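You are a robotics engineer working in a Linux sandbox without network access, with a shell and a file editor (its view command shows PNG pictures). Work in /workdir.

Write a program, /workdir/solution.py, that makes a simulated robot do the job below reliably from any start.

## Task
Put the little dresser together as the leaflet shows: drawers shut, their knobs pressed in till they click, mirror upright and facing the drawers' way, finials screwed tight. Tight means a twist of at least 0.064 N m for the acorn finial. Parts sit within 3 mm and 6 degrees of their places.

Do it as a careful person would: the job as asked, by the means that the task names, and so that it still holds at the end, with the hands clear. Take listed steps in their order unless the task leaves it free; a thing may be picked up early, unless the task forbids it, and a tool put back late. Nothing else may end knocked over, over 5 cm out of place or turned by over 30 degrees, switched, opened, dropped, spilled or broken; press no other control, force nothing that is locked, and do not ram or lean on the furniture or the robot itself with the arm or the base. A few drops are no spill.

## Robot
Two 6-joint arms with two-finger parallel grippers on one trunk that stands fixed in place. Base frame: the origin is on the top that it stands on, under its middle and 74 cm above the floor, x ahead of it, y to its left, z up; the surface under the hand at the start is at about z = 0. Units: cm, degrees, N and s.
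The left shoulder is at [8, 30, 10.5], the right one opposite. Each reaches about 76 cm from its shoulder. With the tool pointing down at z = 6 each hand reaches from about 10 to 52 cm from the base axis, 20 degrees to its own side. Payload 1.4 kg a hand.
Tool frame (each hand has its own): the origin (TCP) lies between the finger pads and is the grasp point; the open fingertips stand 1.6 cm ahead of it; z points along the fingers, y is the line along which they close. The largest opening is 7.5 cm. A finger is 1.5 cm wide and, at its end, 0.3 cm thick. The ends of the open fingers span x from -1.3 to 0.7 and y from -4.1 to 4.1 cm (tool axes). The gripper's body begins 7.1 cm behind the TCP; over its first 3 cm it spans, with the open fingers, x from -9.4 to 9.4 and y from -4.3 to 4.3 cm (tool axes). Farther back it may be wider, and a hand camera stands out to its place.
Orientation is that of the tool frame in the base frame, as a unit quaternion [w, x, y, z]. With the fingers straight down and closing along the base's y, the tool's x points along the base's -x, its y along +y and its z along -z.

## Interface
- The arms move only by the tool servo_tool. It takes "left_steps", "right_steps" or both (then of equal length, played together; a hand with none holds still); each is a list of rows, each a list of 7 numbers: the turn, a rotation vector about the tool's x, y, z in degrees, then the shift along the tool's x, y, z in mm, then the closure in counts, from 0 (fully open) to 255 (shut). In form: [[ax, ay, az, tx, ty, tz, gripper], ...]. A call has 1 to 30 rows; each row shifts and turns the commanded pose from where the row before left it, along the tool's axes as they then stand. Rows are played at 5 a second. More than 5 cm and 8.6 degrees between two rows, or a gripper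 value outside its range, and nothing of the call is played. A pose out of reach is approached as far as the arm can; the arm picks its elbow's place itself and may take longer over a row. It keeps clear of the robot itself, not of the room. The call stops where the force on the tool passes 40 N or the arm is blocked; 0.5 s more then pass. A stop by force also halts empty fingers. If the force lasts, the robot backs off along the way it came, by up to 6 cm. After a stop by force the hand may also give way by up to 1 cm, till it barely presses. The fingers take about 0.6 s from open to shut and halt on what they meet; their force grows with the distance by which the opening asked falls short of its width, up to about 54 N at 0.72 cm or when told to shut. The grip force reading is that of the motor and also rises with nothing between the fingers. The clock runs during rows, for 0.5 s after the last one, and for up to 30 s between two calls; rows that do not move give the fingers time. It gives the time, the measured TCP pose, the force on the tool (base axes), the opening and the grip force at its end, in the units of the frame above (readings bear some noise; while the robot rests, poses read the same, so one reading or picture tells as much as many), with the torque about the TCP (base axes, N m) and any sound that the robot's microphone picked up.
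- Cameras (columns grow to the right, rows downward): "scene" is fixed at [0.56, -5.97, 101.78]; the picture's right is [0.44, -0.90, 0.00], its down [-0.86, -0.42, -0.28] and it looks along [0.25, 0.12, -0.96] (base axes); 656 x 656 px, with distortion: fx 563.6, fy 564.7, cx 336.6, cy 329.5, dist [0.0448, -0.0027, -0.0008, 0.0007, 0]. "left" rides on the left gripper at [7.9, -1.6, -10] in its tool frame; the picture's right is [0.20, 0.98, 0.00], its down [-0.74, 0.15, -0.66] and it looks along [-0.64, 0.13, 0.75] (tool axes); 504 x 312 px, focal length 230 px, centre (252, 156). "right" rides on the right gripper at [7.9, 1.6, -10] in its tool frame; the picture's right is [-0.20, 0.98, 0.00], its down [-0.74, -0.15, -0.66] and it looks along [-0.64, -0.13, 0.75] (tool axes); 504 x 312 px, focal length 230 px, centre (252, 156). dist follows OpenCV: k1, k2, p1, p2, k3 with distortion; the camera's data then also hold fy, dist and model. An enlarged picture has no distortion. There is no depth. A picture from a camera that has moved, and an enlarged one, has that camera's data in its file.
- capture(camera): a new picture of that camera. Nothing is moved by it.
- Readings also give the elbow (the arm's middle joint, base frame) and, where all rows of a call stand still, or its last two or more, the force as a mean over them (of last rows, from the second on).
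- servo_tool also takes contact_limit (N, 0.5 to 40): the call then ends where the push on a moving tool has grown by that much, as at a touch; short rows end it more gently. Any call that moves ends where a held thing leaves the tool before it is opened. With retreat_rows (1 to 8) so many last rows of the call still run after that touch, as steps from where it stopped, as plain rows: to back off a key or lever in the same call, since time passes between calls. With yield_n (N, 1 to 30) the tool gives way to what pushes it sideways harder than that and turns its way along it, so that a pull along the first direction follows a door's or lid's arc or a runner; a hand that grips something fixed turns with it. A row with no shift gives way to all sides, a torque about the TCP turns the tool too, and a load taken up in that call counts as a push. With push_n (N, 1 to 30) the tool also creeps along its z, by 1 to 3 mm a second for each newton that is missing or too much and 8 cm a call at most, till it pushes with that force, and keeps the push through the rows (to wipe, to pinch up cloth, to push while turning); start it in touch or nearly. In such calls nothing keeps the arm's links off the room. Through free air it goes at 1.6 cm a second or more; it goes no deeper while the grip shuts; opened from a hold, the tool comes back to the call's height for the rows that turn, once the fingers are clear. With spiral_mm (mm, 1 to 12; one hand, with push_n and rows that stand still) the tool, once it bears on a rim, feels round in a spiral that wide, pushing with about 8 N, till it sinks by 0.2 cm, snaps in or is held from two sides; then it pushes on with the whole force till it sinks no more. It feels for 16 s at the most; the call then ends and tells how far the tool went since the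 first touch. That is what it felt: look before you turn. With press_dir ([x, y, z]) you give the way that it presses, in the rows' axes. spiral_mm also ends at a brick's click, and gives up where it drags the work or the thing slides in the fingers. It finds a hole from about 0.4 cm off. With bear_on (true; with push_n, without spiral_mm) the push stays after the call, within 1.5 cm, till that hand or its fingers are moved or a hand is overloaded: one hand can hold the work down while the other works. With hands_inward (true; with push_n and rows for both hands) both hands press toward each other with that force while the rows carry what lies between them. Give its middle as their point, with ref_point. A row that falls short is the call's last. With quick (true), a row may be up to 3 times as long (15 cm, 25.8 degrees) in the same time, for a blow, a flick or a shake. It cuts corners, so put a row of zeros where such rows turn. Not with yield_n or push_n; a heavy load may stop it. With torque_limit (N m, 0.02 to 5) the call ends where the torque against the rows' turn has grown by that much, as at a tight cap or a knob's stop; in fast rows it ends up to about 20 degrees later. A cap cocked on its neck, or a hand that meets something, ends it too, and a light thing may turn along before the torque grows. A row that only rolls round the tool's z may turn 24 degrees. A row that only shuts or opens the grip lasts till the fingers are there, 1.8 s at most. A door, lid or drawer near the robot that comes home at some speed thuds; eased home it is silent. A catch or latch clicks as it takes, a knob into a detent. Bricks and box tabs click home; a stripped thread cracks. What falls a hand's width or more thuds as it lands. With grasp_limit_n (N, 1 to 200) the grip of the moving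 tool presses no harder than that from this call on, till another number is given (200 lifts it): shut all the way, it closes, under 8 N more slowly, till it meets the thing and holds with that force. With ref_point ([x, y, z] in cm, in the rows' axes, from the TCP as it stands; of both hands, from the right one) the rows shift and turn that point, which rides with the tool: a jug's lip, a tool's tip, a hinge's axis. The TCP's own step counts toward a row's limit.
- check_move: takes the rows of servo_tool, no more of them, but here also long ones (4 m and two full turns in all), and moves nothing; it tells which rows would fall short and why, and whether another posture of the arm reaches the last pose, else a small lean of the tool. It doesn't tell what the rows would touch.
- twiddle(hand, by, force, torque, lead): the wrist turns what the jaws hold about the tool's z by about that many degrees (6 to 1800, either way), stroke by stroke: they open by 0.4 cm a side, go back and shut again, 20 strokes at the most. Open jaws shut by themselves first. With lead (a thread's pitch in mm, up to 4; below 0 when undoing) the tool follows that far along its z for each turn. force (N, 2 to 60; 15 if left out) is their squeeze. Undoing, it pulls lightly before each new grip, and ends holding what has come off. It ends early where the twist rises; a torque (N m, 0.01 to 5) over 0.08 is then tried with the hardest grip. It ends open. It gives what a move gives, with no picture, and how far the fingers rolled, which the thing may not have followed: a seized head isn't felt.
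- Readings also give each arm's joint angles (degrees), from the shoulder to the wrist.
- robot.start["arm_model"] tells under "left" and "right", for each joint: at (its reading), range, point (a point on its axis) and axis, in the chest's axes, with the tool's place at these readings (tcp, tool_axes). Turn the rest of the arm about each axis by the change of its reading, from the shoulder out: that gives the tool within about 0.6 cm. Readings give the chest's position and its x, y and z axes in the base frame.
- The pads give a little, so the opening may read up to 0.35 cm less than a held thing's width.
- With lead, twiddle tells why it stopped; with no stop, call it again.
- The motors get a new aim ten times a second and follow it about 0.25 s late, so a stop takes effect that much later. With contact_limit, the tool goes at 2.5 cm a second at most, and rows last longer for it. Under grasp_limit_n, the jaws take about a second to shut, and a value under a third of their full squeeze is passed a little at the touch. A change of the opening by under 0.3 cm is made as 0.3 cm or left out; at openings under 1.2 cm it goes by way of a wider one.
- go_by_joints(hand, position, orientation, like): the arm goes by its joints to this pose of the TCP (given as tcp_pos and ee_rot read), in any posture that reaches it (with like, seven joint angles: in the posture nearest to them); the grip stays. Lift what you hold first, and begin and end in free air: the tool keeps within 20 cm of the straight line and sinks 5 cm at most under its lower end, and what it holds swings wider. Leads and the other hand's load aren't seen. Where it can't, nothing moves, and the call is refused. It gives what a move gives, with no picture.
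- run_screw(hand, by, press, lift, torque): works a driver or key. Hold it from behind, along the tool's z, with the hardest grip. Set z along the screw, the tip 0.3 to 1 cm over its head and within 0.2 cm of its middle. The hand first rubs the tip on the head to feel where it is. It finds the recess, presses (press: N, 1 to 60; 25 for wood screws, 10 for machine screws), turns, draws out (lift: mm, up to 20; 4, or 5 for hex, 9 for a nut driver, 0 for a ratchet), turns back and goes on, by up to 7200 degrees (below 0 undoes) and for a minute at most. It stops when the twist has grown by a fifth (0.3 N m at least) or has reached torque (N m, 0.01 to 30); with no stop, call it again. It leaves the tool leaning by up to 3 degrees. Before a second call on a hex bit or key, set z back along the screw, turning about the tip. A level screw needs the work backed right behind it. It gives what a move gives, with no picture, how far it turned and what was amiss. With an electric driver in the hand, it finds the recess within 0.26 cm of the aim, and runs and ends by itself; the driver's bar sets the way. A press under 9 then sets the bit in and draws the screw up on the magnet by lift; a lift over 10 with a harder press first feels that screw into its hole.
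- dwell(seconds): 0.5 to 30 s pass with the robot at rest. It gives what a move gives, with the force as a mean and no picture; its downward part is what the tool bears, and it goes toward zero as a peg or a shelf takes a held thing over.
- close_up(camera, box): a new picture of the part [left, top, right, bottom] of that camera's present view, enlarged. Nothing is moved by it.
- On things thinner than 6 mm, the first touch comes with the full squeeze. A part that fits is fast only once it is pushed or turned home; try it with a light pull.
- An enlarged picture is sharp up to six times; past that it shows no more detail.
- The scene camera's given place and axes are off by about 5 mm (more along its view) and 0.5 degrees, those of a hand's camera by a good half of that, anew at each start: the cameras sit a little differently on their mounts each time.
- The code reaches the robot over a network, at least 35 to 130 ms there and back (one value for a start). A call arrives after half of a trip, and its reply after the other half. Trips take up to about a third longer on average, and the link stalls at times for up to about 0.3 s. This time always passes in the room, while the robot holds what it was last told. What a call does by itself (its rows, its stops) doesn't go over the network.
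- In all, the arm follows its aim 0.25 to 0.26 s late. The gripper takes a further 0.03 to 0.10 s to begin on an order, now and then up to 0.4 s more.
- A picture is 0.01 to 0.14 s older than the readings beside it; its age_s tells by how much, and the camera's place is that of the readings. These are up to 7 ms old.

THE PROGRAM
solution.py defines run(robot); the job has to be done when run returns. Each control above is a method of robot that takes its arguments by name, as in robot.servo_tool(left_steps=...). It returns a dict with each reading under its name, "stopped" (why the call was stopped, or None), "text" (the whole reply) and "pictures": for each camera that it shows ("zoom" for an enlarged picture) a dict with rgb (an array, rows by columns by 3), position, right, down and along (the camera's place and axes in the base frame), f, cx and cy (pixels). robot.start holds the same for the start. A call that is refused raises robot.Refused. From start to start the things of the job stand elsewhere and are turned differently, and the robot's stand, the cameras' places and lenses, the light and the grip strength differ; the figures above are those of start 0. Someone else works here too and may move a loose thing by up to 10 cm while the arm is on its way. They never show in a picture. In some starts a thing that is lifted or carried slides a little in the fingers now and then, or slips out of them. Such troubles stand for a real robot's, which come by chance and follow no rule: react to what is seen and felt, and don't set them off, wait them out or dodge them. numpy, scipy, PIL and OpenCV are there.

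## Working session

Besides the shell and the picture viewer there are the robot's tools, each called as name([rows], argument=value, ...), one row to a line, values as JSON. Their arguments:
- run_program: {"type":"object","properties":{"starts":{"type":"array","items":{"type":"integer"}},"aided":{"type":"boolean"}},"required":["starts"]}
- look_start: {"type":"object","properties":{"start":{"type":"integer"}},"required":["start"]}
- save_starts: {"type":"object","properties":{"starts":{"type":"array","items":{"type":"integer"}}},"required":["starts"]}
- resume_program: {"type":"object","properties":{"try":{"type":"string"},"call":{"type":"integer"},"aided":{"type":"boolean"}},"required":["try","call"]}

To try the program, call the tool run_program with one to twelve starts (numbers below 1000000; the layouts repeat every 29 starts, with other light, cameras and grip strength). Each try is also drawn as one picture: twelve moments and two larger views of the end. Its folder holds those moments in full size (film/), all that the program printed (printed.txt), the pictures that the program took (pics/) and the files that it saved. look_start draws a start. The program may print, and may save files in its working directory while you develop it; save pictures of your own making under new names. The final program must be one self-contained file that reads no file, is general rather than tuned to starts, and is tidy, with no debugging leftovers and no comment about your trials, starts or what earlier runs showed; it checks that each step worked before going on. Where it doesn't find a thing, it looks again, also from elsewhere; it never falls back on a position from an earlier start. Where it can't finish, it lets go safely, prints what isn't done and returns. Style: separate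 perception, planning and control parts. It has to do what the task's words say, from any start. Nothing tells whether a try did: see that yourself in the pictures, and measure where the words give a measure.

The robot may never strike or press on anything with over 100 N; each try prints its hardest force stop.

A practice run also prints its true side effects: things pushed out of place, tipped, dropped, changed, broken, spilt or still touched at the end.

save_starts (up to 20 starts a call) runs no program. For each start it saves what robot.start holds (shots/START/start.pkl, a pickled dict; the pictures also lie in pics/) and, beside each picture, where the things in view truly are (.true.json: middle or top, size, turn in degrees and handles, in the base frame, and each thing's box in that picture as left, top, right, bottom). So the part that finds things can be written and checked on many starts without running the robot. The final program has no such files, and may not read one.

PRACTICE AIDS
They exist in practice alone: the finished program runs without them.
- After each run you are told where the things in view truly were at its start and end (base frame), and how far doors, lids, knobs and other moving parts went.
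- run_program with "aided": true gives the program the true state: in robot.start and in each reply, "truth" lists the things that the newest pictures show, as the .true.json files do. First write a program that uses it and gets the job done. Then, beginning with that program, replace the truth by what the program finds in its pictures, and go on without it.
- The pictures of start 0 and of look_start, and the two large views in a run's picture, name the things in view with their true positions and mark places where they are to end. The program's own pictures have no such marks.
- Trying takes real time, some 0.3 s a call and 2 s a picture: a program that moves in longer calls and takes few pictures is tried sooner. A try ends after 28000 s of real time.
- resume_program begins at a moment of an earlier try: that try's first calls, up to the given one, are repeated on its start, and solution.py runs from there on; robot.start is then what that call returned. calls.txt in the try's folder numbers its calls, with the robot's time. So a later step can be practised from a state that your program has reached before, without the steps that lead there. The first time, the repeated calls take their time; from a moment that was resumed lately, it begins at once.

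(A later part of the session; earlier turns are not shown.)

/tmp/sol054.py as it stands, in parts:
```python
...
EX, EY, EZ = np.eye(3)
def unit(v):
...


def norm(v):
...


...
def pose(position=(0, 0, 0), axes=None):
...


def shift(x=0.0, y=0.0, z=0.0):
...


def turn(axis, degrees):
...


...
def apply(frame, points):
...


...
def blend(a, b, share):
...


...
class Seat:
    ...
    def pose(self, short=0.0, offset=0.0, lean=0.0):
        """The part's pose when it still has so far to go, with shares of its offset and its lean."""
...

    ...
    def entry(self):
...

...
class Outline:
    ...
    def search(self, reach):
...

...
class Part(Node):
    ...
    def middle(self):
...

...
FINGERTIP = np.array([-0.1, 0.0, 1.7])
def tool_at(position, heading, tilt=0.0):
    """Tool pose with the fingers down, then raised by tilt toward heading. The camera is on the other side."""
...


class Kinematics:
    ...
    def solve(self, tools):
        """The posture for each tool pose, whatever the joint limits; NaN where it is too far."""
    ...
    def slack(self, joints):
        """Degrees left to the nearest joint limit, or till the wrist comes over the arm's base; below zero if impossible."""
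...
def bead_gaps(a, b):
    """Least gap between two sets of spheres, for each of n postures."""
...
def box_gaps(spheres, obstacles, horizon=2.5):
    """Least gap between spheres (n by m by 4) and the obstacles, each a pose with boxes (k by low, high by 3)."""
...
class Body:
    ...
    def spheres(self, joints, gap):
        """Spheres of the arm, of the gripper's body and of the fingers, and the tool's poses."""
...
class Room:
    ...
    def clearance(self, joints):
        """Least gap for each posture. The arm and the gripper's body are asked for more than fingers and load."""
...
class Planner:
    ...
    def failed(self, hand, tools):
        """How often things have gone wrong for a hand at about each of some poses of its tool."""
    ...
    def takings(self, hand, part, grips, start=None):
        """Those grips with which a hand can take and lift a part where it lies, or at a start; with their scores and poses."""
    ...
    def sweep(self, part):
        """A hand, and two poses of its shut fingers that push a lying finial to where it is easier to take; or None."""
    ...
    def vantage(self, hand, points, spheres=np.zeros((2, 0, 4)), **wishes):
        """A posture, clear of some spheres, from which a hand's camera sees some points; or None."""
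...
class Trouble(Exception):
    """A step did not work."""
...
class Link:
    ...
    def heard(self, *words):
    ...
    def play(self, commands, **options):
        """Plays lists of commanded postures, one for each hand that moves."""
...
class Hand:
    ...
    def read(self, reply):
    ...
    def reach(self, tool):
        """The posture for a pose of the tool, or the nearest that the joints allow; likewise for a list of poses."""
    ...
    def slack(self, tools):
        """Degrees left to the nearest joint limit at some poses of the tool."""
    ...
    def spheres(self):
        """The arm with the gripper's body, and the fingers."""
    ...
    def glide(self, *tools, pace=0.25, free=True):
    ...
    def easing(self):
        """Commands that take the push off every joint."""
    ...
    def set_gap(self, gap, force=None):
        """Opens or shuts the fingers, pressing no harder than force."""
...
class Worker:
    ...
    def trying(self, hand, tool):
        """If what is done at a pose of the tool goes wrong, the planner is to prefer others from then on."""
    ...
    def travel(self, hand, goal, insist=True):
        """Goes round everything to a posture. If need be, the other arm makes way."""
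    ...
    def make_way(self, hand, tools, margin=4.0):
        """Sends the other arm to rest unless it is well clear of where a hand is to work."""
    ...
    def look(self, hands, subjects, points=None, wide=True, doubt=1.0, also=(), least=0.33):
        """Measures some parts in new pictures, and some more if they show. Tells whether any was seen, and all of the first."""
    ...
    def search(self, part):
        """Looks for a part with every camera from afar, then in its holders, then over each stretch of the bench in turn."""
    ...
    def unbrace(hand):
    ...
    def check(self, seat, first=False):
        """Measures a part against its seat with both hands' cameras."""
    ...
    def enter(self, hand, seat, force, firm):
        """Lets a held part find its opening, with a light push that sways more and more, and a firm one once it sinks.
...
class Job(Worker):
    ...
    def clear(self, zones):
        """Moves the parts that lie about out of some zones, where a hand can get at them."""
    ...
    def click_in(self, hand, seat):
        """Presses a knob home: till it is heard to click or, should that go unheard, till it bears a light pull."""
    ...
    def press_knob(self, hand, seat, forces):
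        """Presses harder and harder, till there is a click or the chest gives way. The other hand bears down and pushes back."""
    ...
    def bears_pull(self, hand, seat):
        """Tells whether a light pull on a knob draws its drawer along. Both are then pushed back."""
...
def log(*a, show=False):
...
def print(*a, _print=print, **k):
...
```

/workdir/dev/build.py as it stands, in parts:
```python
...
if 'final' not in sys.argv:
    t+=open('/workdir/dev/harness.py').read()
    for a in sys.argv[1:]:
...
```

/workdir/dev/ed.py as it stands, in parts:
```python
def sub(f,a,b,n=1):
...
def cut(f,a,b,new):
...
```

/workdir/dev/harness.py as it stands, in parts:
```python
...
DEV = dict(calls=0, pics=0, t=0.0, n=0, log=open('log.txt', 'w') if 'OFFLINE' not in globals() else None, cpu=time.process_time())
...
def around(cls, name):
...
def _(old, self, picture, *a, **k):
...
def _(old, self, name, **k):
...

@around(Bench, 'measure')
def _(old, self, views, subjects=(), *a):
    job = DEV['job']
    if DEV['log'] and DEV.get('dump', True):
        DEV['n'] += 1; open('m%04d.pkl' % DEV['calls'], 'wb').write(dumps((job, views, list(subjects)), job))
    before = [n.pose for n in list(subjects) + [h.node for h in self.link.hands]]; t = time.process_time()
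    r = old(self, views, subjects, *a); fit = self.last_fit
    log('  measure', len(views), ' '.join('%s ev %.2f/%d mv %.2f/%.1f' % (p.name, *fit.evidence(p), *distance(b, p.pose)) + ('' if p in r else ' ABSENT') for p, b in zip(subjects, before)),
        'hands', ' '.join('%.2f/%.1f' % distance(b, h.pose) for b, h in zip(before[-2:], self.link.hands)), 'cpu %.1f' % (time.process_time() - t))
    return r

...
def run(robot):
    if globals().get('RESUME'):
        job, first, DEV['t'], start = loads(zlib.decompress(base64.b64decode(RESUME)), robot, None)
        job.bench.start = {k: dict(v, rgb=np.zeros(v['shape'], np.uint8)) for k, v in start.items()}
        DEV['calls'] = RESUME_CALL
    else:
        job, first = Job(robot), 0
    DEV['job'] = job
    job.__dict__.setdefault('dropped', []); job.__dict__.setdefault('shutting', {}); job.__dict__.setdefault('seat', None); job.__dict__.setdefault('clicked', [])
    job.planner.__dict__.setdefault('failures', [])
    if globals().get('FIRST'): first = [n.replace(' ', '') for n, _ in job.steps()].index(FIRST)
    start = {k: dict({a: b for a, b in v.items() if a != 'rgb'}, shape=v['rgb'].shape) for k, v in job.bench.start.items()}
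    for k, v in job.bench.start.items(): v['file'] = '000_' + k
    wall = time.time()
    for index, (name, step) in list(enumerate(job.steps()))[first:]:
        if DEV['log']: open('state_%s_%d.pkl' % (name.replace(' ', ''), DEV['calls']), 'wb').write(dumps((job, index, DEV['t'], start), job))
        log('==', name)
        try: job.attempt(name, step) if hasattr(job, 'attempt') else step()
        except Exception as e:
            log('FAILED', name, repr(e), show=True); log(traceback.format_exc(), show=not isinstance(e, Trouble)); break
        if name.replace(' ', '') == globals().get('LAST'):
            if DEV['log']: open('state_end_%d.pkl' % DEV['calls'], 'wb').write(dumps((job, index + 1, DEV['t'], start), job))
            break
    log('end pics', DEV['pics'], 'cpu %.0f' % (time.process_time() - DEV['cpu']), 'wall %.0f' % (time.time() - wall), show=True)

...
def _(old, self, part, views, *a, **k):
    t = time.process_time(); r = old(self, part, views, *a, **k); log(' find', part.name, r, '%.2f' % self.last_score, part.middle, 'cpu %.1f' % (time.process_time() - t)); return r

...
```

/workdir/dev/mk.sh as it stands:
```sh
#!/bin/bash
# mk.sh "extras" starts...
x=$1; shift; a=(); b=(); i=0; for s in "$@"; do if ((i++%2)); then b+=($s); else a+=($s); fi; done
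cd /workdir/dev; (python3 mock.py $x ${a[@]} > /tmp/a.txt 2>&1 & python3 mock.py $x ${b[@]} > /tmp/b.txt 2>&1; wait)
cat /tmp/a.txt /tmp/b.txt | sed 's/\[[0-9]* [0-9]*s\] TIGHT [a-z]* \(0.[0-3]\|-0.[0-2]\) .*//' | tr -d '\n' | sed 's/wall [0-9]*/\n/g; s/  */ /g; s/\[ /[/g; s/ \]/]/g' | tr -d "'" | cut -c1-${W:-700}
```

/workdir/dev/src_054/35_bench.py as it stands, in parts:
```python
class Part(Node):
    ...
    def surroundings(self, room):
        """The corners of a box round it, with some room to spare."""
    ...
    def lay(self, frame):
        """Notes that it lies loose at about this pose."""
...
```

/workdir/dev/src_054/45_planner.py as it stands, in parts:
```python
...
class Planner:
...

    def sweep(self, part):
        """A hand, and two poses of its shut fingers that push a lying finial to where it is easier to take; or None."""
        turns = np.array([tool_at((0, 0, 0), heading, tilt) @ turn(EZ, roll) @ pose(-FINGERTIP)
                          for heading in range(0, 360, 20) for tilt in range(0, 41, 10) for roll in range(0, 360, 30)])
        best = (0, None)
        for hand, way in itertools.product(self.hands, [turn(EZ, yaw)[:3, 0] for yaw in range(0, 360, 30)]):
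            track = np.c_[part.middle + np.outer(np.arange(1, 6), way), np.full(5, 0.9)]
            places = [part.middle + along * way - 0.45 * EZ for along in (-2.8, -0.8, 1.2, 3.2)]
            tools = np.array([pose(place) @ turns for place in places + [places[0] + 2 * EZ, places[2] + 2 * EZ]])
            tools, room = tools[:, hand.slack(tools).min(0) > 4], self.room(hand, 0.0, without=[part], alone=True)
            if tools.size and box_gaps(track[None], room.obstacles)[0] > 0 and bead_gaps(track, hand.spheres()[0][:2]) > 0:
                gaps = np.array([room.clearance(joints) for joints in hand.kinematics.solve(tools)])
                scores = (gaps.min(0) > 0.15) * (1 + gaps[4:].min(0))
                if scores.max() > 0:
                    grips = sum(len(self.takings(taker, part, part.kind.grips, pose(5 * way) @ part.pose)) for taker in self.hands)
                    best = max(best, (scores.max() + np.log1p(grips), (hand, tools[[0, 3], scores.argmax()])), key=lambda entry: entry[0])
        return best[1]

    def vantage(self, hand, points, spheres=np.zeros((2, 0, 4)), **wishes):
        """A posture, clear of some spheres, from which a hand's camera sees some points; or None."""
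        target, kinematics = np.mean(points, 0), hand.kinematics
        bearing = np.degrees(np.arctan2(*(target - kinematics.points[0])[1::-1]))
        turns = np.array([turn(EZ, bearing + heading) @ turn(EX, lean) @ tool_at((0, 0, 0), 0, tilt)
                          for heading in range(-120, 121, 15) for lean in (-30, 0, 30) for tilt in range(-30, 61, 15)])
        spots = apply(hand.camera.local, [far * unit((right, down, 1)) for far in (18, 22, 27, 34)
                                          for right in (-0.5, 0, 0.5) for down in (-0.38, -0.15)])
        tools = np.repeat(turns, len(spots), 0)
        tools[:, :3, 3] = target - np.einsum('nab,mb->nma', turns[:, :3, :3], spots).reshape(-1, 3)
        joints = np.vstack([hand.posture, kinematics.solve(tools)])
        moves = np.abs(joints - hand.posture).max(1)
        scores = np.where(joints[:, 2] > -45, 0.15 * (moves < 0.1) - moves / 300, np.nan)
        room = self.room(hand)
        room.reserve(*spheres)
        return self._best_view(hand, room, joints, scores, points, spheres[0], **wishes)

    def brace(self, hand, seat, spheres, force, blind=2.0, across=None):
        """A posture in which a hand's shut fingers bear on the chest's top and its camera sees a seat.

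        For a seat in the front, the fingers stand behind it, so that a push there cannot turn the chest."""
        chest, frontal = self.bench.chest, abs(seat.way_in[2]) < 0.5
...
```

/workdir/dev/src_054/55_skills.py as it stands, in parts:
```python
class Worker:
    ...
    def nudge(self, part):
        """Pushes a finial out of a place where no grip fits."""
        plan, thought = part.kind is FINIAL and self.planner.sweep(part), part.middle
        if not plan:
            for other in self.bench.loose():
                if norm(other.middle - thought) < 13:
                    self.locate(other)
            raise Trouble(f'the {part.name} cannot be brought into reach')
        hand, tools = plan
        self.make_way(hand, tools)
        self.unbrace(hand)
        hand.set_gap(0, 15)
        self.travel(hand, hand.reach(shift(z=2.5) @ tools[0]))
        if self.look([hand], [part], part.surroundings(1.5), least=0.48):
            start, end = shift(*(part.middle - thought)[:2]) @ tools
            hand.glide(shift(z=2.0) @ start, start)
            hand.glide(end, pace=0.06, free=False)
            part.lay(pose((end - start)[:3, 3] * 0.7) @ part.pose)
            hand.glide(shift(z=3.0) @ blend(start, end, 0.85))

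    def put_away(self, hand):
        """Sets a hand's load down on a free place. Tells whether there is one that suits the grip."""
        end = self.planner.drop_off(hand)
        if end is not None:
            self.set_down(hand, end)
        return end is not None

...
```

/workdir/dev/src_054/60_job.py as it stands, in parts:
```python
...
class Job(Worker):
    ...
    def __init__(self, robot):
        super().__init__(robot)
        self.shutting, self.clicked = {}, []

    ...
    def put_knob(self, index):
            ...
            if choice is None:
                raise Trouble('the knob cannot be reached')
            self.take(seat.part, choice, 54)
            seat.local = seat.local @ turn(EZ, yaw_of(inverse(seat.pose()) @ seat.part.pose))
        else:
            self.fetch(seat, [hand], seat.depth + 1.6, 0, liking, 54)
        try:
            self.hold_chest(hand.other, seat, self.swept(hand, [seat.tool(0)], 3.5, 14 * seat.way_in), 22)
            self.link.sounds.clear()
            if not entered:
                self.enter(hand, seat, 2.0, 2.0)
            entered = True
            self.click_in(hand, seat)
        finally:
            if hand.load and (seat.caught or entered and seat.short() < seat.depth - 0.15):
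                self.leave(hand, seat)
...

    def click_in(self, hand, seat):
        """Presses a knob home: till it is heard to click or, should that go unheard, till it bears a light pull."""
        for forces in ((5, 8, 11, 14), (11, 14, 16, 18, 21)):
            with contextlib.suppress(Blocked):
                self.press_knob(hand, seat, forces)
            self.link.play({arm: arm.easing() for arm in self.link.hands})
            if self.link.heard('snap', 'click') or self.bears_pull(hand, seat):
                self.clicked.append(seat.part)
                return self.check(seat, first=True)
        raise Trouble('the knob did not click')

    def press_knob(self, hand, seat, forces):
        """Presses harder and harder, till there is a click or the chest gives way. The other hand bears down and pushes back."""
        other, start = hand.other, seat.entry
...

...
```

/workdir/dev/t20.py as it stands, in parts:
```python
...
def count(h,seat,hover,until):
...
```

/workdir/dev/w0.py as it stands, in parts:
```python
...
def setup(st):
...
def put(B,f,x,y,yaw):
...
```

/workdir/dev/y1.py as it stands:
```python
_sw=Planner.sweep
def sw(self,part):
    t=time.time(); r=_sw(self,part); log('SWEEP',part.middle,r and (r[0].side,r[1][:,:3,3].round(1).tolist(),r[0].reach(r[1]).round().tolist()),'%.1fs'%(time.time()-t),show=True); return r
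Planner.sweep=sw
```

```bash
cd /workdir; python3 - <<'E'
import glob,re,json
for f in sorted(glob.glob('runs/0[45]*/log.txt')):
    t=open(f).read()
    out=[]
    for k in ('1','2'):
        m=re.search(r'== knob %s(.*?)(\] == |\Z)'%k,t,re.S)
        if not m: continue
        s=m[1]; ev=[]
        for l in s.split('\n'):
            if 'snap' in l or 'click' in l.replace('click_in',''): ev.append('SNAP' if 'REPLY' in l else 'NOCLICK')
            elif ' check knob' in l:
                v=float(re.search(r'in (-?[\d.]+)',l)[1])
                if v>0.3: ev.append('%.2f'%v)
        out.append(' '.join(ev))
    if out: print(f.split('/')[1],' | '.join(out))
E
grep -h "REPLY" runs/0[45]*/log.txt | grep -o "heard[^]]*" | sort | uniq -c | sort -rn | head
```

```text
045_start0 0.70 0.78 SNAP 0.87 0.88 | 
045_start12 0.49 0.78 SNAP 0.89 0.88 | 
045_start14 0.60 0.78 SNAP 0.97 0.89 | 
045_start19 0.58 0.80 SNAP 0.86 0.91 | 
045_start5 0.41 0.66 0.68 0.70 0.70 NOCLICK
045_start8 0.54 0.79 0.82 SNAP 0.88 0.88 | 
046_start0 0.66 0.76 0.77 SNAP 0.84 0.84 | 0.39 0.77 0.79 SNAP 0.86 0.88
046_start10 0.55 0.76 0.78 SNAP 0.85 0.88 | 0.51 0.78 SNAP 0.88 0.91
046_start12 0.67 0.80 SNAP 0.88 0.88 | 0.60 0.80 SNAP 0.88 0.87
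046_start14 0.66 0.80 SNAP 0.87 0.88 | 0.60 0.79 SNAP 0.87 0.90
046_start16 0.35 0.76 0.77 SNAP 0.86 0.86 | 0.50 0.75 SNAP 0.85 0.85
046_start17 0.38 0.79 SNAP 0.86 0.89 | 0.72 0.77 SNAP 0.85 0.87
046_start19 0.68 0.77 0.78 SNAP 0.86 0.89 | 0.56 0.77 0.80 SNAP 0.88 0.90
046_start3 0.47 0.78 SNAP 0.88 0.89 | 0.47 0.81 SNAP 0.88 0.89
046_start5 0.60 0.80 0.85 SNAP 0.89 0.88 | 
046_start7 0.74 0.79 SNAP 0.85 0.86 | 0.64 0.79 SNAP 0.87 0.89
046_start8 0.46 0.79 SNAP 0.90 0.90 | 0.73 0.78 0.80 SNAP 0.87 0.89
046_start9 0.67 0.77 SNAP 0.85 0.88 | 
048_start0 0.75 0.78 SNAP 0.86 0.89 | 0.47 0.78 0.79 SNAP 0.88 0.88
048_start11 0.50 0.64 SNAP 0.73 0.71 | 0.44 0.76 0.78 SNAP 0.84 0.87
048_start12 0.35 0.92 NOCLICK 0.77 SNAP 0.86 0.87 | 0.60 0.78 0.81 SNAP 0.85 0.86
048_start14 0.40 0.41 0.38 0.36 0.43 NOCLICK 0.75 0.80 0.82 SNAP 1.17 0.90 | 0.54 0.74 0.74 SNAP 0.84 0.85
048_start17 1.12 0.94 SNAP 0.98 0.86 | 0.72 0.76 SNAP 0.85 0.86
048_start19 0.42 0.80 SNAP 0.89 0.89 | 0.62 0.79 SNAP 0.87 0.86
048_start2 0.73 1.01 0.66 SNAP 0.66 0.71 | 0.71 0.76 SNAP 0.84 0.85
048_start5 0.76 0.79 SNAP 0.88 0.86 | 0.75 0.80 0.83 SNAP 0.87 0.87
048_start7 0.72 0.77 SNAP 0.86 0.86 | 0.66 0.76 SNAP 0.86 0.86
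048_start8 0.67 0.92 SNAP 0.84 0.86 | 0.74 0.75 0.78 SNAP 0.84 0.86
048_start9 0.48 0.78 SNAP 0.85 0.87 | 0.55 0.77 SNAP 0.87 0.87
050_start17 1.01 1.02 SNAP 1.06 0.88 | 0.83 0.92 0.97 SNAP 1.02 0.75
050_start2 0.57 0.75 SNAP 0.85 0.85 | 1.00 1.02 1.05 SNAP 0.90 0.74
050_start20 0.44 0.46 SNAP 0.58 0.70 | 0.66 0.94 0.97 0.98 SNAP 0.80 0.77
050_start21 0.58 0.76 SNAP 0.84 0.89 | 0.64 0.77 SNAP 0.84 0.87
050_start23 0.75 0.77 SNAP 0.87 0.87 | 0.69 0.98 1.00 SNAP 1.06 0.89
050_start25 0.56 0.76 SNAP 0.86 0.71 | 0.55 0.78 SNAP 0.88 0.73
050_start26 0.52 0.53 0.53 0.54 0.54 0.54 0.53 0.53 NOCLICK 0.76 0.76 SNAP 0.87 0.89 | 0.58 0.59 SNAP 0.85 0.83
050_start27 0.72 0.77 0.59 SNAP 0.65 0.74 | 0.65 0.84 SNAP 0.90 0.75
050_start28 0.58 0.79 SNAP 0.87 0.88 | 0.61 0.77 0.78 SNAP 0.96 0.86
050_start9 0.62 0.81 0.79 SNAP 0.88 0.84 | 0.75 0.77 0.79 SNAP 0.87 0.87
     73 heard', 'truth'
     69 heard: snap'
      2 heard: thud'
      1 heard: thud, thud, thud, thud'
      1 heard: thud, thud'
```

```bash
cd /workdir/dev; cat ed.py; cat > e66.py <<'E'
from ed import *
cut('45','    def sweep(self, part):','    def vantage(', '''    def sweep(self, part):
        """A hand, and two poses of its shut fingers that push a lying finial to where it is easier to take; or None."""
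        best = (-np.inf, None)
        for hand in self.hands:
            for gap, start, end in self._pushes(hand, part):
                moved = (end - start)[:3, 3] - 1.5 * unit((end - start)[:3, 3])
                grips = sum(len(self.takings(taker, part, part.kind.grips, pose(moved) @ part.pose)) for taker in self.hands)
                away = min(norm(part.middle + moved - taker.kinematics.points[0]) for taker in self.hands)
                score = 2 * gap + np.log1p(grips) + 0.3 * away - 1.4 * self.failed(hand, start)
                best = max(best, (score, (hand, np.array([start, end]))), key=lambda entry: entry[0])
        return best[1]

    def _pushes(self, hand, part):
        """For each way in which a hand can push a lying finial: the gap left round the hand, and its first and last pose."""
        def free(turns, gaps, place):
            tools = pose(place) @ turns
            reached = hand.slack(tools) > 4
            gaps = np.minimum(gaps[reached], room.clearance(hand.kinematics.solve(tools[reached])))
            return turns[reached][gaps > 0.15], gaps[gaps > 0.15]

        room, low = self.room(hand, 0.0, without=[part], alone=True), part.middle - 0.45 * EZ
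        bases = np.vstack([arm.spheres()[0][:2] for arm in self.hands])
        turns = np.array([tool_at((0, 0, 0), heading, tilt) @ turn(EZ, roll) @ pose(-FINGERTIP)
                          for heading in range(0, 360, 10) for tilt in range(0, 56, 5) for roll in range(0, 360, 15)])
        fitting = free(turns, np.full(len(turns), 9.0), low)
        for way, behind in itertools.product([turn(EZ, yaw)[:3, 0] for yaw in range(0, 360, 15)], [2.8]):
            some, found = fitting, None
            for place in (low - behind * way, low - behind * way + 2 * EZ, low - behind / 2 * way):
                some = free(*some, place)
            for along in (0.2, 1.2, 2.2, 3.2):
                track = np.r_[part.middle + (along + 1.5) * way, 0.9][None]
                some = free(*free(*some, low + along * way), low + along * way + 2 * EZ)
                if not len(some[0]) or min(box_gaps(track[None], room.obstacles)[0], bead_gaps(track, bases)) < 0:
                    break
                found = some[1].max(), *(pose(low + far * way) @ some[0][some[1].argmax()] for far in (-behind, along))
            if found:
                yield found

''')
sub('45','for way, behind in itertools.product([turn(EZ, yaw)[:3, 0] for yaw in range(0, 360, 15)], [2.8]):\n            some, found = fitting, None','for way in [turn(EZ, yaw)[:3, 0] for yaw in range(0, 360, 15)]:\n            some, found, behind = fitting, None, 2.8')
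E
python3 e66.py; cat > w2.py <<'E'
from w0 import *
job,B,P,part=setup(int(sys.argv[1])); rng=np.random.default_rng(0)
for x in eval(sys.argv[2]):
    for y in eval(sys.argv[3]):
        put(B,part,x,y,rng.uniform(0,360)); t=time.time()
        n=[len(P.takings(h,part,part.kind.grips+part.kind.rough_grips)) for h in P.hands]
        r=None if sum(n)>3 else P.sweep(part)
        print(x,y,'z%.1f'%part.middle[2],n,r and (r[0].side,(r[1][1]-r[1][0])[:2,3].round(1),r[1][0][:3,2].round(2)),'%.0fs'%(time.time()-t),flush=True)
E
python3 w2.py 43 "[10.7]" "range(-40,-17,2)" > /tmp/a.txt & python3 w2.py 43 "[12.5]" "range(-40,-17,2)" > /tmp/b.txt; wait; cat /tmp/a.txt /tmp/b.txt
```

```text
def sub(f,a,b,n=1):
    f='/workdir/src/'+[x for x in __import__('os').listdir('/workdir/src') if x.startswith(f)][0] if len(f)==2 else f
    t=open(f).read(); assert t.count(a)>=1,(f,a); open(f,'w').write(t.replace(a,b) if n==0 else t.replace(a,b,n))
def cut(f,a,b,new):
    f='/workdir/src/'+[x for x in __import__('os').listdir('/workdir/src') if x.startswith(f)][0] if len(f)==2 else f
    t=open(f).read(); i=t.index(a); j=t.index(b,i) if b else len(t); open(f,'w').write(t[:i]+new+t[j:])
10.7 -40 z1.2 [0, 5] None 1s
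10.7 -38 z1.2 [0, 8] None 0s
10.7 -36 z1.2 [0, 0] ('right', array([ 0., -6.]), array([-0.64,  0.  , -0.77])) 8s
10.7 -34 z1.2 [0, 0] ('right', array([-0.8, -2.9]), array([-0.63, -0.11, -0.77])) 6s
10.7 -32 z1.2 [0, 0] ('right', array([-0.8, -2.9]), array([-0.72,  0.26, -0.64])) 4s
10.7 -30 z1.2 [0, 0] None 3s
10.7 -28 z1.2 [0, 0] ('right', array([-0.8,  2.9]), array([-0.72, -0.26, -0.64])) 4s
10.7 -26 z1.2 [0, 0] ('right', array([-0.8,  2.9]), array([-0.63,  0.11, -0.77])) 6s
10.7 -24 z1.2 [0, 0] ('right', array([0., 6.]), array([-0.64,  0.  , -0.77])) 7s
10.7 -22 z1.2 [0, 0] ('right', array([0., 6.]), array([-0.49, -0.09, -0.87])) 10s
10.7 -20 z1.2 [8, 15] None 1s
10.7 -18 z1.2 [6, 33] None 1s
12.5 -40 z1.2 [0, 10] None 1s
12.5 -38 z1.2 [0, 18] None 0s
12.5 -36 z1.2 [0, 7] None 0s
12.5 -34 z1.2 [0, 4] None 0s
12.5 -32 z1.2 [0, 0] ('right', array([ 1.6, -5.8]), array([-0.49, -0.41, -0.77])) 16s
12.5 -30 z1.2 [0, 0] ('right', array([ 3. , -5.2]), array([-0.41, -0.49, -0.77])) 13s
12.5 -28 z1.2 [0, 0] ('right', array([ 1.6, -5.8]), array([-0.57,  0.  , -0.82])) 14s
12.5 -26 z1.2 [0, 3] ('right', array([1.6, 5.8]), array([-0.6 ,  0.22, -0.77])) 18s
12.5 -24 z1.2 [1, 0] ('right', array([0., 6.]), array([-0.43, -0.25, -0.87])) 25s
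12.5 -22 z1.2 [0, 6] None 1s
12.5 -20 z1.2 [14, 28] None 1s
12.5 -18 z1.2 [14, 88] None 1s
```

```bash
cd /workdir/dev; cat > e67.py <<'E'
from ed import *
sub('45',"away = min(norm(part.middle + moved - taker","away = min(norm(part.middle + moved / 2 - taker")
sub('45',"+ 0.3 * away -","+ away -")
sub('45',"""            some, found, behind = fitting, None, 2.8
""","""            some, found, behind = fitting, None, 1.15 + np.max((part.middle - apply(part.pose, part.shape.corners)) @ way)
""")
cut('55',"        hand, tools = plan\n","    def put_away","""        hand, tools = plan
        with self.trying(hand, tools[0]):
            self.make_way(hand, tools)
            self.unbrace(hand)
            hand.set_gap(0, 15)
            self.travel(hand, hand.reach(shift(z=2.5) @ tools[0]))
            if self.look([hand], [part], part.surroundings(1.5), least=0.48):
                start, end = shift(*(part.middle - thought)[:2]) @ tools
                hand.glide(shift(z=2.0) @ start, start)
                hand.glide(end, pace=0.06, free=False)
                part.lay(pose((end - start)[:3, 3] * 0.7) @ part.pose)
                hand.glide(shift(z=3.0) @ blend(start, end, 0.85))

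""")
sub('60',"self.shutting, self.clicked = {}, []","self.shutting, self.pressed, self.clicked = {}, [], []")
sub('60',"""            self.link.sounds.clear()
            if not entered:
                self.enter(hand, seat, 2.0, 2.0)""","""            if not entered:
                self.link.sounds.clear()
                self.enter(hand, seat, 2.0, 2.0)""")
cut('60',"    def click_in(","    def press_knob",'''    def click_in(self, hand, seat):
        """Presses a knob home till it is heard to click. After many silent rounds, it will do if it bears a light pull."""
        for forces in ((5, 8, 11, 14), (11, 14, 16, 18, 21)):
            self.pressed.append(seat.part)
            with contextlib.suppress(Blocked):
                self.press_knob(hand, seat, forces)
            self.link.play({arm: arm.easing() for arm in self.link.hands})
            if self.link.heard('snap', 'click') or self.pressed.count(seat.part) > 3 and self.bears_pull(hand, seat):
                self.clicked.append(seat.part)
                return self.check(seat, first=True)
        raise Trouble('the knob did not click')

''')
E
python3 e67.py; python3 w2.py 43 "[10.7]" "range(-32,-25,1)" > /tmp/a.txt & python3 w2.py 43 "[11.7]" "range(-32,-25,1)" > /tmp/b.txt; wait; cat /tmp/a.txt /tmp/b.txt; cat ../src/35_bench.py
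```

```text
10.7 -32 z1.2 [0, 0] ('right', array([-0.7, -2.6]), array([-0.72,  0.26, -0.64])) 6s
10.7 -31 z1.2 [0, 0] None 4s
10.7 -30 z1.2 [0, 0] None 4s
10.7 -29 z1.2 [0, 0] None 4s
10.7 -28 z1.2 [0, 0] ('right', array([-0.7,  2.6]), array([-0.72, -0.26, -0.64])) 6s
10.7 -27 z1.2 [0, 0] ('right', array([-0.7,  2.7]), array([-0.7 , -0.12, -0.71])) 7s
10.7 -26 z1.2 [0, 0] ('right', array([-0.8,  3.2]), array([-0.63,  0.11, -0.77])) 7s
11.7 -32 z1.2 [0, 0] ('right', array([ 0. , -5.8]), array([-0.6 , -0.22, -0.77])) 14s
11.7 -31 z1.2 [0, 0] ('right', array([ 0. , -5.6]), array([-0.6 , -0.22, -0.77])) 11s
11.7 -30 z1.2 [0, 0] ('right', array([ 1.6, -5.8]), array([-0.63,  0.11, -0.77])) 11s
11.7 -29 z1.2 [0, 0] ('right', array([ 3.1, -5.4]), array([-0.77,  0.  , -0.64])) 10s
11.7 -28 z1.2 [0, 0] ('right', array([0. , 5.7]), array([-0.6 ,  0.22, -0.77])) 10s
11.7 -27 z1.2 [0, 0] ('right', array([0. , 5.9]), array([-0.6 ,  0.22, -0.77])) 13s
11.7 -26 z1.2 [0, 0] ('right', array([1.6, 5.9]), array([-0.77,  0.  , -0.64])) 15s


class Part(Node):
    """A thing on the bench. It is unknown, lies loose, or rides with its holder, a hand or the dresser."""

    def __init__(self, kind):
        super().__init__(kind.name, shape=kind.shape)
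        self.kind, self.known, self.play, self.pivot = kind, False, None, np.eye(4)

    @property
    def middle(self):
        return apply(self.pose, self.shape.middle)

    @property
    def corners(self):
        return apply(self.pose, self.shape.corners)

    def surroundings(self, room):
        """The corners of a box round it, with some room to spare."""
        corners = self.corners
        return np.array(list(itertools.product(*zip(corners.min(0) - room, corners.max(0) + room))))

    def angle_to(self, frame):
        return angle_between(self.pose[:3, 2], frame[:3, 2]) if self.kind.turned else distance(self.pose, frame)[1]

    def lay(self, frame):
        """Notes that it lies loose at about this pose."""
        self.parent, self.local, self.known, self.play = None, frame.copy(), True, None
        self.loosen()

    def ride(self, parent, frame, play, pivot=np.eye(4)):
        """Notes that it sits in or on something, with some play (cm, degrees) about a frame given in its own."""
        self.parent, self.known, self.play, self.pivot = parent, True, play, pivot
        self.place(frame)
        self.loosen()

    def loosen(self, scale=1.0):
        """Allows for the ways in which it can lie otherwise than thought."""
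        if self.play:
            self.doubt(*(scale * np.array(spread) for spread in self.play), self.pose @ self.pivot)
        elif self.kind.turned:
            along = unit(self.pose[:3, 2] * (1, 1, 0) + (1e-3, 0, 0))
            self.doubt((0.3 * scale, 0.3 * scale, 0.12), (0, 4 * scale, 5 * scale),
                       pose(self.middle, np.c_[along, np.cross(EZ, along), EZ]))
        else:
            self.doubt((0.25 * scale, 0.25 * scale, 0.01), (0.05, 0.05, 1.2 * scale), pose(self.middle))


class Bench:
    """What is known of the board and the parts, and the looking that keeps it up to date."""

    def __init__(self, link):
        self.link, self.start = link, link.robot.start['pictures']
        self.overhead = Node('scene camera', camera_pose(self.start['scene']))
        self.board, self.chest = Part(BOARD), Part(CHEST)
        self.kit = [Part(kind) for kind, *_ in KIT]
        self.drawers, self.knobs, (self.rail,), self.posts, (self.mirror,) = (
            [part for part in self.kit if part.kind is kind] for kind in (DRAWER, KNOB, RAIL, POST, MIRROR))
        self.finials = [Part(FINIAL), Part(FINIAL)]
        self.parts = [self.board, self.chest] + self.kit + self.finials

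    def known(self):
        return [part for part in self.parts if part.known]

    def loose(self):
        """The known parts that lie about or in their holders."""
        return [part for part in self.known()[1:] if part.parent in (None, self.board)]

    def swings(self, part):
        """Tells whether a part is the mirror, hung in its cradles."""
        return part is self.mirror and part.parent is self.chest

    def scene(self):
        return self.known() + [hand.node for hand in self.link.hands]

    def support(self, points):
        """Height of the board or the table under points."""
        local = apply(inverse(self.board.pose), points)
        return BOARD_TOP * ((np.abs(local[..., 0]) < 36) & (np.abs(local[..., 1]) < 15))

    def resting(self, part):
        """The pose in which a part comes to lie when it is let go where it is."""
        frame = part.pose
        if part.kind.turned:
            attitude = min(part.kind.attitudes, key=lambda other: abs(other[2, 2] - frame[2, 2]))
            yaw = np.degrees(np.arctan2(frame[0, 2], -frame[1, 2]))
        else:
            attitude = max(part.kind.attitudes, key=lambda other: other[2, :3] @ frame[2, :3])
            yaw = yaw_of(frame[:3, :3] @ attitude[:3, :3].T)
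        return flat(*part.middle[:2], self.support(part.middle), yaw) @ attitude

    def holders(self, part):
        """The pose and the play in each holder that suits a part and has no other in it."""
        homes = [(self.board.pose @ home, play) for kind, home, *play in KIT if kind is part.kind]
        return [(frame, play) for frame, play in homes
                if all(distance(other.pose, frame)[0] > 2 for other in self.known() if other is not part)]

    def lodge(self, part):
        """Tells whether a loose part lies in a holder, and if so notes that."""
        for frame, play in self.holders(part):
            if norm((apply(frame, part.shape.middle) - part.middle)[:2]) < 1.6 and part.angle_to(frame) < 20:
                part.ride(self.board, frame, play)
                return True
        return False

    def view(self, hand=None, box=None, picture=None):
        """A picture from a hand or, with none, from the scene camera."""
        picture = picture or self.link.picture(hand.side if hand else 'scene', box)
        screens = [other.spheres()[0] + (0, 0, 0, 0.4) for other in self.link.hands if other is not hand]
        return View(picture, hand.camera if hand else self.overhead, np.vstack(screens))

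    def close_view(self, hand, points, least=130):
        """An enlarged picture round some points, or None if they are not in the camera's field."""
        wide = View(self.start[hand.side if hand else 'scene'], hand.camera if hand else self.overhead)
        pixels, depths = wide.project(np.asarray(points))
        pixels = pixels[(depths > 3) & wide.inside(pixels, -30)]
        if not len(pixels):
            return None
        size = wide.size * np.clip(max((np.ptp(pixels, axis=0) + 30) / wide.size), least / wide.size[0], 1)
        corner = np.clip((pixels.min(0) + pixels.max(0) - size) / 2, 0, wide.size - size)
        return self.view(hand, np.r_[corner, corner + size])

    def overhead_views(self, depth=(-22, 18)):
        """Enlarged pictures from the scene camera of both halves of the board, or of another strip along it."""
        halves = [apply(self.board.pose, list(itertools.product(xs, depth, (0, 10)))) for xs in ((-42, 2), (-2, 42))]
        return [view for view in (self.close_view(None, points) for points in halves) if view]

    def all_views(self):
        return [self.view(hand) for hand in self.link.hands] + self.overhead_views()

    def fitted(self, part, views, doubt):
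        """Fits one part alone to some views, and returns the fit."""
        part.loosen(doubt)
        fit, pairs = Fit([part], self.scene()), [(view, part) for view in views if self._may_show(view, part)]
        fit.hunt(pairs)
        fit.refine(pairs)
        return fit

    def try_leans(self, part, views):
        """Tries a part in its slot upright and leaning to either side, and keeps the pose that shows best."""
        results = []
        for (home, _), lean in itertools.product(self.holders(part), (0, 16, -16)):
            part.place(home @ shift(y=lean / 70) @ turn(EX, lean))
            results.append((self.fitted(part, views, 2).evidence()[0] - 0.03 * bool(lean), part.pose))
        if results:
            part.place(max(results, key=lambda result: result[0])[1])

    def follow_load(self, hand):
        """Looks whether a hand's load has slid down in the fingers, and if so notes how it sits now. Returns how far it slid."""
        part, views, results = hand.load, [self.view(hand)], []
        held, down = part.pose, unit(hand.pose[:3, 1] * hand.pose[2, 1] - EZ)
        for slide in np.arange(0, 3.3, 0.4):
            part.place(pose(slide * down) @ held)
            share, count = self.fitted(part, views, 1.5).evidence()
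            results.append((share * (count >= 20) - 0.1 * (slide > 0), part.pose))
            if results[0][0] > 0.65:
                break
        share, frame = max(results, key=lambda result: result[0])
        slid = apply(frame @ inverse(held), hand.pose[:3, 3]) - hand.pose[:3, 3]
        if share < 0.48 or norm(slid) < 0.45:
            frame, slid = held, np.zeros(3)
        part.ride(hand.node, frame, part.play, inverse(frame) @ hand.pose)
        return norm(slid)

    def follow_board(self):
        """Looks from above whether the board has been pushed. If so, what lies on it is taken to have gone along."""
        board, before, corners = self.board, self.board.pose, self.board.corners
        lying = [part for part in self.loose() if part.parent is None and self.support(part.middle)]
        fit = self.fitted(board, self.overhead_views(), 5)
        if fit.evidence()[0] < 0.5 or np.abs(board.corners - corners).max() < 0.7:
            return fit.undo()
        for part in lying:
            part.lay(board.pose @ inverse(before) @ part.pose)

    def measure(self, views, subjects=(), least=0.33):
        """Fits the cameras' carriers and the subjects to some views. If the first subject is held, the second is its base.

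        Returns the subjects that were recognised, by at least some share of their outline."""
        hands = [hand for hand in self.link.hands if any(view.camera is hand.camera for view in views)]
        parts = list(dict.fromkeys([*subjects, *(part for part in (self.board, self.chest) if part.known)]))

        def unseen(candidates, floor, points=0):
            found = [(part, *fit.evidence(part)) for part in parts if part in candidates]
            return [part for part, share, count in found if count and (share < floor or count < points)]

        def reset(doubt=1.0):
            fit.undo()
            for hand in hands:
                hand.locate(doubt)

        while True:
            fit = self._fit(views, hands, parts, subjects)
            if hands and unseen(subjects, least) + unseen(parts, 0.33):
                frames, merit = fit.frames(), fit.merit()
                reset(2.5)
                wider = self._fit(views, hands, parts, subjects)
                if wider.merit() > 1.15 * merit + 8:
                    fit = wider
                else:
                    reset()
                    fit.undo(frames)
            dropped = unseen(subjects, least, 20) or unseen(parts, 0.33)
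            if not dropped:
                break
            reset()
            parts = [part for part in parts if part not in dropped]
        seen = [part for part in subjects if fit.evidence(part)[1]]
        for hand in hands:
            hand.learn(fit.cov_of(hand.node))
        self.last_fit = fit
        return seen

    def _fit(self, views, hands, parts, subjects):
        """Fits the cameras' carriers, and those of some parts that are subjects, to what some views show of them all."""
        carriers = [hand.node for hand in hands] + [self.overhead] * any(view.camera is self.overhead for view in views)
        pairs = [(view, part) for view in views for part in parts if self._may_show(view, part)]
        fit = Fit(carriers + [part for part in subjects if part in parts], self.scene())
        for carrier in carriers:
            fit.hunt([(view, part) for view, part in pairs
                      if carrier in view.camera.chain() and carrier not in part.chain() and not self.swings(part)], [carrier])
        for part in fit.free[len(carriers):]:
            fit.hunt([(view, shown) for view, shown in pairs if part in shown.chain()], [part])
        fit.refine(pairs)
        for hand in hands:
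            if len(hands) > 1 and len(subjects) > 1 and hand.load is subjects[0]:
                self._triangulate(fit, pairs, hand, subjects[1])
        return fit

    def _triangulate(self, fit, pairs, holder, base):
        """Mends a fit where one hand's camera does not see a held part, or the base that it goes into, as the fit has it.

        A camera tells depth poorly, so the holding hand is sought along the line of sight of the one that agrees."""
        part, watcher = holder.load, holder.other
        sights = [[(view, shown) for view, shown in pairs if view.camera is hand.camera and shown is subject]
                  for hand, subject in ((watcher, base), (watcher, part), (holder, base), (holder, part))]

        def shares():
            found = [fit.evidence(sight[0][1], [view for view, _ in sight]) if sight else (0, 0) for sight in sights]
            return np.array([share if count >= 30 else np.nan for share, count in found])

        remedies = ((0.45, [(watcher, sights[0], None), (holder, sights[1], holder.camera)]),
                    (0.55, [(holder, sights[1], holder.camera)]),
                    (0.5, [(holder, sights[2], watcher.camera)]))
        for index, (least, hunts) in enumerate(remedies):
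            before, frames = shares(), fit.frames()
            if before[index] < least:
                for hunt in hunts:
                    self._seek(*hunt)
                fit.refine(sum(sights, []), (3.0,))
                fit.refine(pairs)
                if np.nansum(shares() - before) <= 0:
                    fit.undo(frames)
                    fit.refine(pairs, (1.8,))

    def _seek(self, hand, pairs, eye):
        """Hunts for a hand farther afield: along the line from an eye to its load or, with no eye, to all sides."""
        cov = hand.node.cov
        ways = unit(hand.load.middle - eye.pose[:3, 3])[None] @ hand.pose[:3, :3] if eye else np.eye(3)
        hand.node.cov = cov + block_diag(0.4 ** 2 * ways.T @ ways + 0.1 ** 2 * np.eye(3), np.zeros((3, 3)))
        Fit([hand.node], self.scene()).hunt(pairs)
        hand.node.cov = cov

    def missing(self, parts):
        """Those of some parts that new pictures from all cameras should show where they were, but do not."""
        views, missed = self.all_views(), []
        self.measure(views)
        for part in parts:
            fit = self.fitted(part, views, 1.5)
            share, count = fit.evidence()
            fit.undo()
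            if count >= 15 and share < 0.42:
                missed.append(part)
        return missed

    @staticmethod
    def _may_show(view, part):
        pixel, depth = view.project(part.middle)
        return depth > -part.shape.radius and (depth < 2 * part.shape.radius
                                               or view.inside(pixel, -1.5 * part.shape.radius * view.focal[0] / depth))

    def calibrate(self, hand, view):
        """Finds how a hand's camera sits on its mount, from the edges of the fingers."""
        size, view.size = view.size, np.minimum(view.size, (view.size[0], 225))
        fit = Fit([hand.camera], [hand.node])
        fit.hunt([(view, hand.node)])
        fit.refine([(view, hand.node)])
        view.size = size
        if fit.evidence()[0] < 0.35:
            fit.undo()

    def find_board(self):
        """Finds the board with the kit in its holders, and the hands' true places beside it, in the first pictures."""
        solids = list(BOARD.shape.solids)
        for kind, home, *_ in KIT:
            solids += [Solid(*np.split(apply(home, solid.corners), 2), solid.material) for solid in kind.shape.solids]
        views = [self.view(hand, picture=self.start[hand.side]) for hand in self.link.hands]
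        overhead = self.view(picture=self.start['scene'])
        for hand, view in zip(self.link.hands, views):
            self.calibrate(hand, view)
        maps = [ColourMap(view, [hand.node for hand in self.link.hands]) for view in [overhead] + views]
        spots = np.stack(np.meshgrid(np.arange(24, 41, 0.8), np.arange(-8, 13, 0.8), 0), -1).reshape(-1, 3)
        guesses = likely_poses(maps, Shape(solids), CORK, [turn(EZ, yaw) for yaw in range(-104, -75, 2)], spots, 45, 1)
        if not guesses:
            raise Trouble('the board was not found')
        self.board.lay(guesses[0][1])
        for part, (_, home, cm, degrees) in zip(self.kit, KIT):
            part.ride(self.board, self.board.pose @ home, (cm, degrees))
        for finial in self.finials:
            finial.place(self.board.pose @ shift(25, -8, BOARD_TOP))
        self.board.loosen(3)
        self.overhead.doubt(0.3, 0.3)
        fit = Fit([self.board, self.overhead], self.scene())
        pairs = [(overhead, part) for part in self.known()]
        fit.hunt(pairs, [self.board])
        fit.refine(pairs)
        self.overhead.doubt(0.1, 0.1)
        for cm in (1.0, 0.7):
            errors = self._place_hands(views, cm)
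            for node in (self.board, self.overhead) if errors else ():
                node.place(shift(*-0.9 * np.mean(errors, 0)[:2]) @ node.pose)
        self._place_hands(views, 0.35)
        return [overhead] + views

    def _place_hands(self, views, cm):
        """Measures the hands against the kit. Returns how far from their readings those lie that see some of it.

        That is mostly the scene camera's error, which the board shares."""
        errors = []
        for hand, view in zip(self.link.hands, views):
            hand.start_afresh(cm)
            if self.measure([view], [part for part in self.kit if part.shape.radius > 4], 0.52):
                errors.append((hand.pose - hand.kinematics.forward(hand.joints))[:3, 3])
        return errors

    def find(self, part, views, centre, radius, shunned=()):
        """Searches some views for a part that lies loose within a radius of a point, but not at some shunned points."""
        kind, part.known, was = part.kind, False, (part.parent, part.local)
        maps = [ColourMap(view, self.scene()) for view in views]
        step = float(np.clip(kind.shape.radius / 8, 0.35, 1.0))
        spots = np.stack(np.meshgrid(*[np.arange(-radius, radius, step)] * 2, 0), -1).reshape(-1, 3)
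        spots = spots[np.linalg.norm(spots, axis=1) < radius] + (centre[0], centre[1], 0)
        for point in [*shunned, *(other.middle for other in self.known() if other.kind is kind)]:
            spots = spots[np.linalg.norm((spots - point)[:, :2], axis=1) > 2.0]
        spots[:, 2] = self.support(spots)
        probes = apply(kind.attitudes[0], kind.shape.middle)[2] * EZ + np.array([0 * EX] + [6 * EX, -6 * EX, 6 * EY, -6 * EY] * (kind is CHEST))
        votes = [m.vote(spots + probe, kind.colour) for m in maps for probe in probes]
        if kind is not MIRROR:
            spots = spots[np.max([chance * usable for chance, usable in votes], 0) > 0.4]
        attitudes, best = kind.headings(30 if kind.turned else 10), (0.58 if kind.turned else 0.42, None)
        for colours, frame in likely_poses(maps, kind.shape, kind.colour, attitudes, spots, 9 if kind.turned else 16):
            part.lay(frame)
            share, count = self.fitted(part, views, 2.5).evidence()
            if count >= 10 and share + 0.15 * min(colours - 0.4, 0.4) > best[0]:
                best = share + 0.15 * min(colours - 0.4, 0.4), part.pose
        if best[1] is None:
            part.known, (part.parent, part.local) = False, was
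        else:
            part.lay(best[1])
        self.last_score = best[0]
        return part.known

    def orient(self, part, views):
        """Tries a loose turned part in every attitude about its head, and keeps the one that explains the most edges.

        At the board's edge it may also lean with its head on the board. Returns the share of its outline that was found."""
        eye, head = views[-1].camera.pose[:3, 3], apply(part.pose, part.kind.head)
        pairs, results = [(view, part) for view in views], []
        grounds = np.unique(self.support(head + 1.6 * np.array([EX, -EX, EY, -EY])))
        frames = [shift(z=ground) @ attitude for ground in grounds for attitude in part.kind.headings(24)]
        frames += [shift(z=grounds[0]) @ turn(EZ, yaw) @ part.kind.lying(turn(EX, 58)) for yaw in range(0, 360, 24) if len(grounds) > 1]

        def tried(frame, doubt):
            part.lay(frame)
            part.loosen(doubt)
            fit = Fit([part], self.scene())
            fit.refine(pairs, (5.0, 2.0))
            share, count = fit.evidence()
            return (share - 0.35) * count, share, part.pose

        for frame in frames:
            local = apply(frame, part.kind.head)
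            spot = eye + (head - eye) * (local[2] - eye[2]) / min(head[2] - eye[2], -1)
            results.append(tried(shift(*(spot - local)[:2]) @ frame, 1.5))
        _, share, frame = max(results, key=lambda result: result[0])
        part.lay(frame)
        return share
```

```bash
cd /workdir/dev; cat > e68.py <<'E'
from ed import *
sub('45',"""            some, found, behind = fitting, None, 1.15 + np.max((part.middle - apply(part.pose, part.shape.corners)) @ way)
            for place in (low - behind * way, low - behind * way + 2 * EZ, low - behind / 2 * way):""","""            some, found = fitting, None
            for place in (low - 2.8 * way, low - 2.8 * way + 2 * EZ, low - 1.4 * way):""")
sub('45',"for far in (-behind, along))","for far in (-2.8, along))")
sub('35',"        self.last_fit = fit\n","")
sub('35',"        self.last_score = best[0]\n","")
H='/workdir/dev/harness.py'
sub(H,"fit = self.last_fit","fit = DEV['fit']")
sub(H,"'%.2f' % self.last_score, ","")
sub(H,"@around(Bench, 'measure')","@around(Fit, 'evidence')\ndef _(old, self, *a, **k):\n    DEV['fit'] = self; return old(self, *a, **k)\n\n@around(Bench, 'measure')")
sub(H,"job.__dict__.setdefault('clicked', [])","job.__dict__.setdefault('clicked', []); job.__dict__.setdefault('pressed', [])")
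E
python3 e68.py; W=500 ./mk.sh "y1.py" 14 16 22 0 | sed 's/\[\[[^S]*\]\]//g'; cd ..; python3 dev/build.py; mkdir -p dev/src_055; cp src/* dev/src_055
```

```text
S14 [2 9s] MOVE finial right [291 717s] TIGHT left 0.4 [close_on, take, take][351 869s] SWEEP [11.7 -28.8 1.22] (right, [363 909s] TIGHT right 0.4 [settle, approach, take][4
S22 [100 227s] MOVE knob left [251 607s] TIGHT right 0.4 [settle, approach, take][400 1001s] end pics 164 cpu 18 
S16 [98 218s] MOVE knob left [337 830s] FAILED finial 2 AttributeError("Mock object has no attribute capture")[337 830s] Traceback (most recent call last): File "/workdir/dev/harness.py", line 136, in run try: job.attempt(name, step) if hasattr(job, attempt) else step() ~~~~~~~~~~~^^^^^^^^^^^^ File "/workdir/src/60_job.py", line 395, in attempt return step() File "/workdir/src/60_job.py", line 283, in put_fini
S0 [73 160s] MOVE knob left [419 1050s] end pics 167 cpu 19 
```

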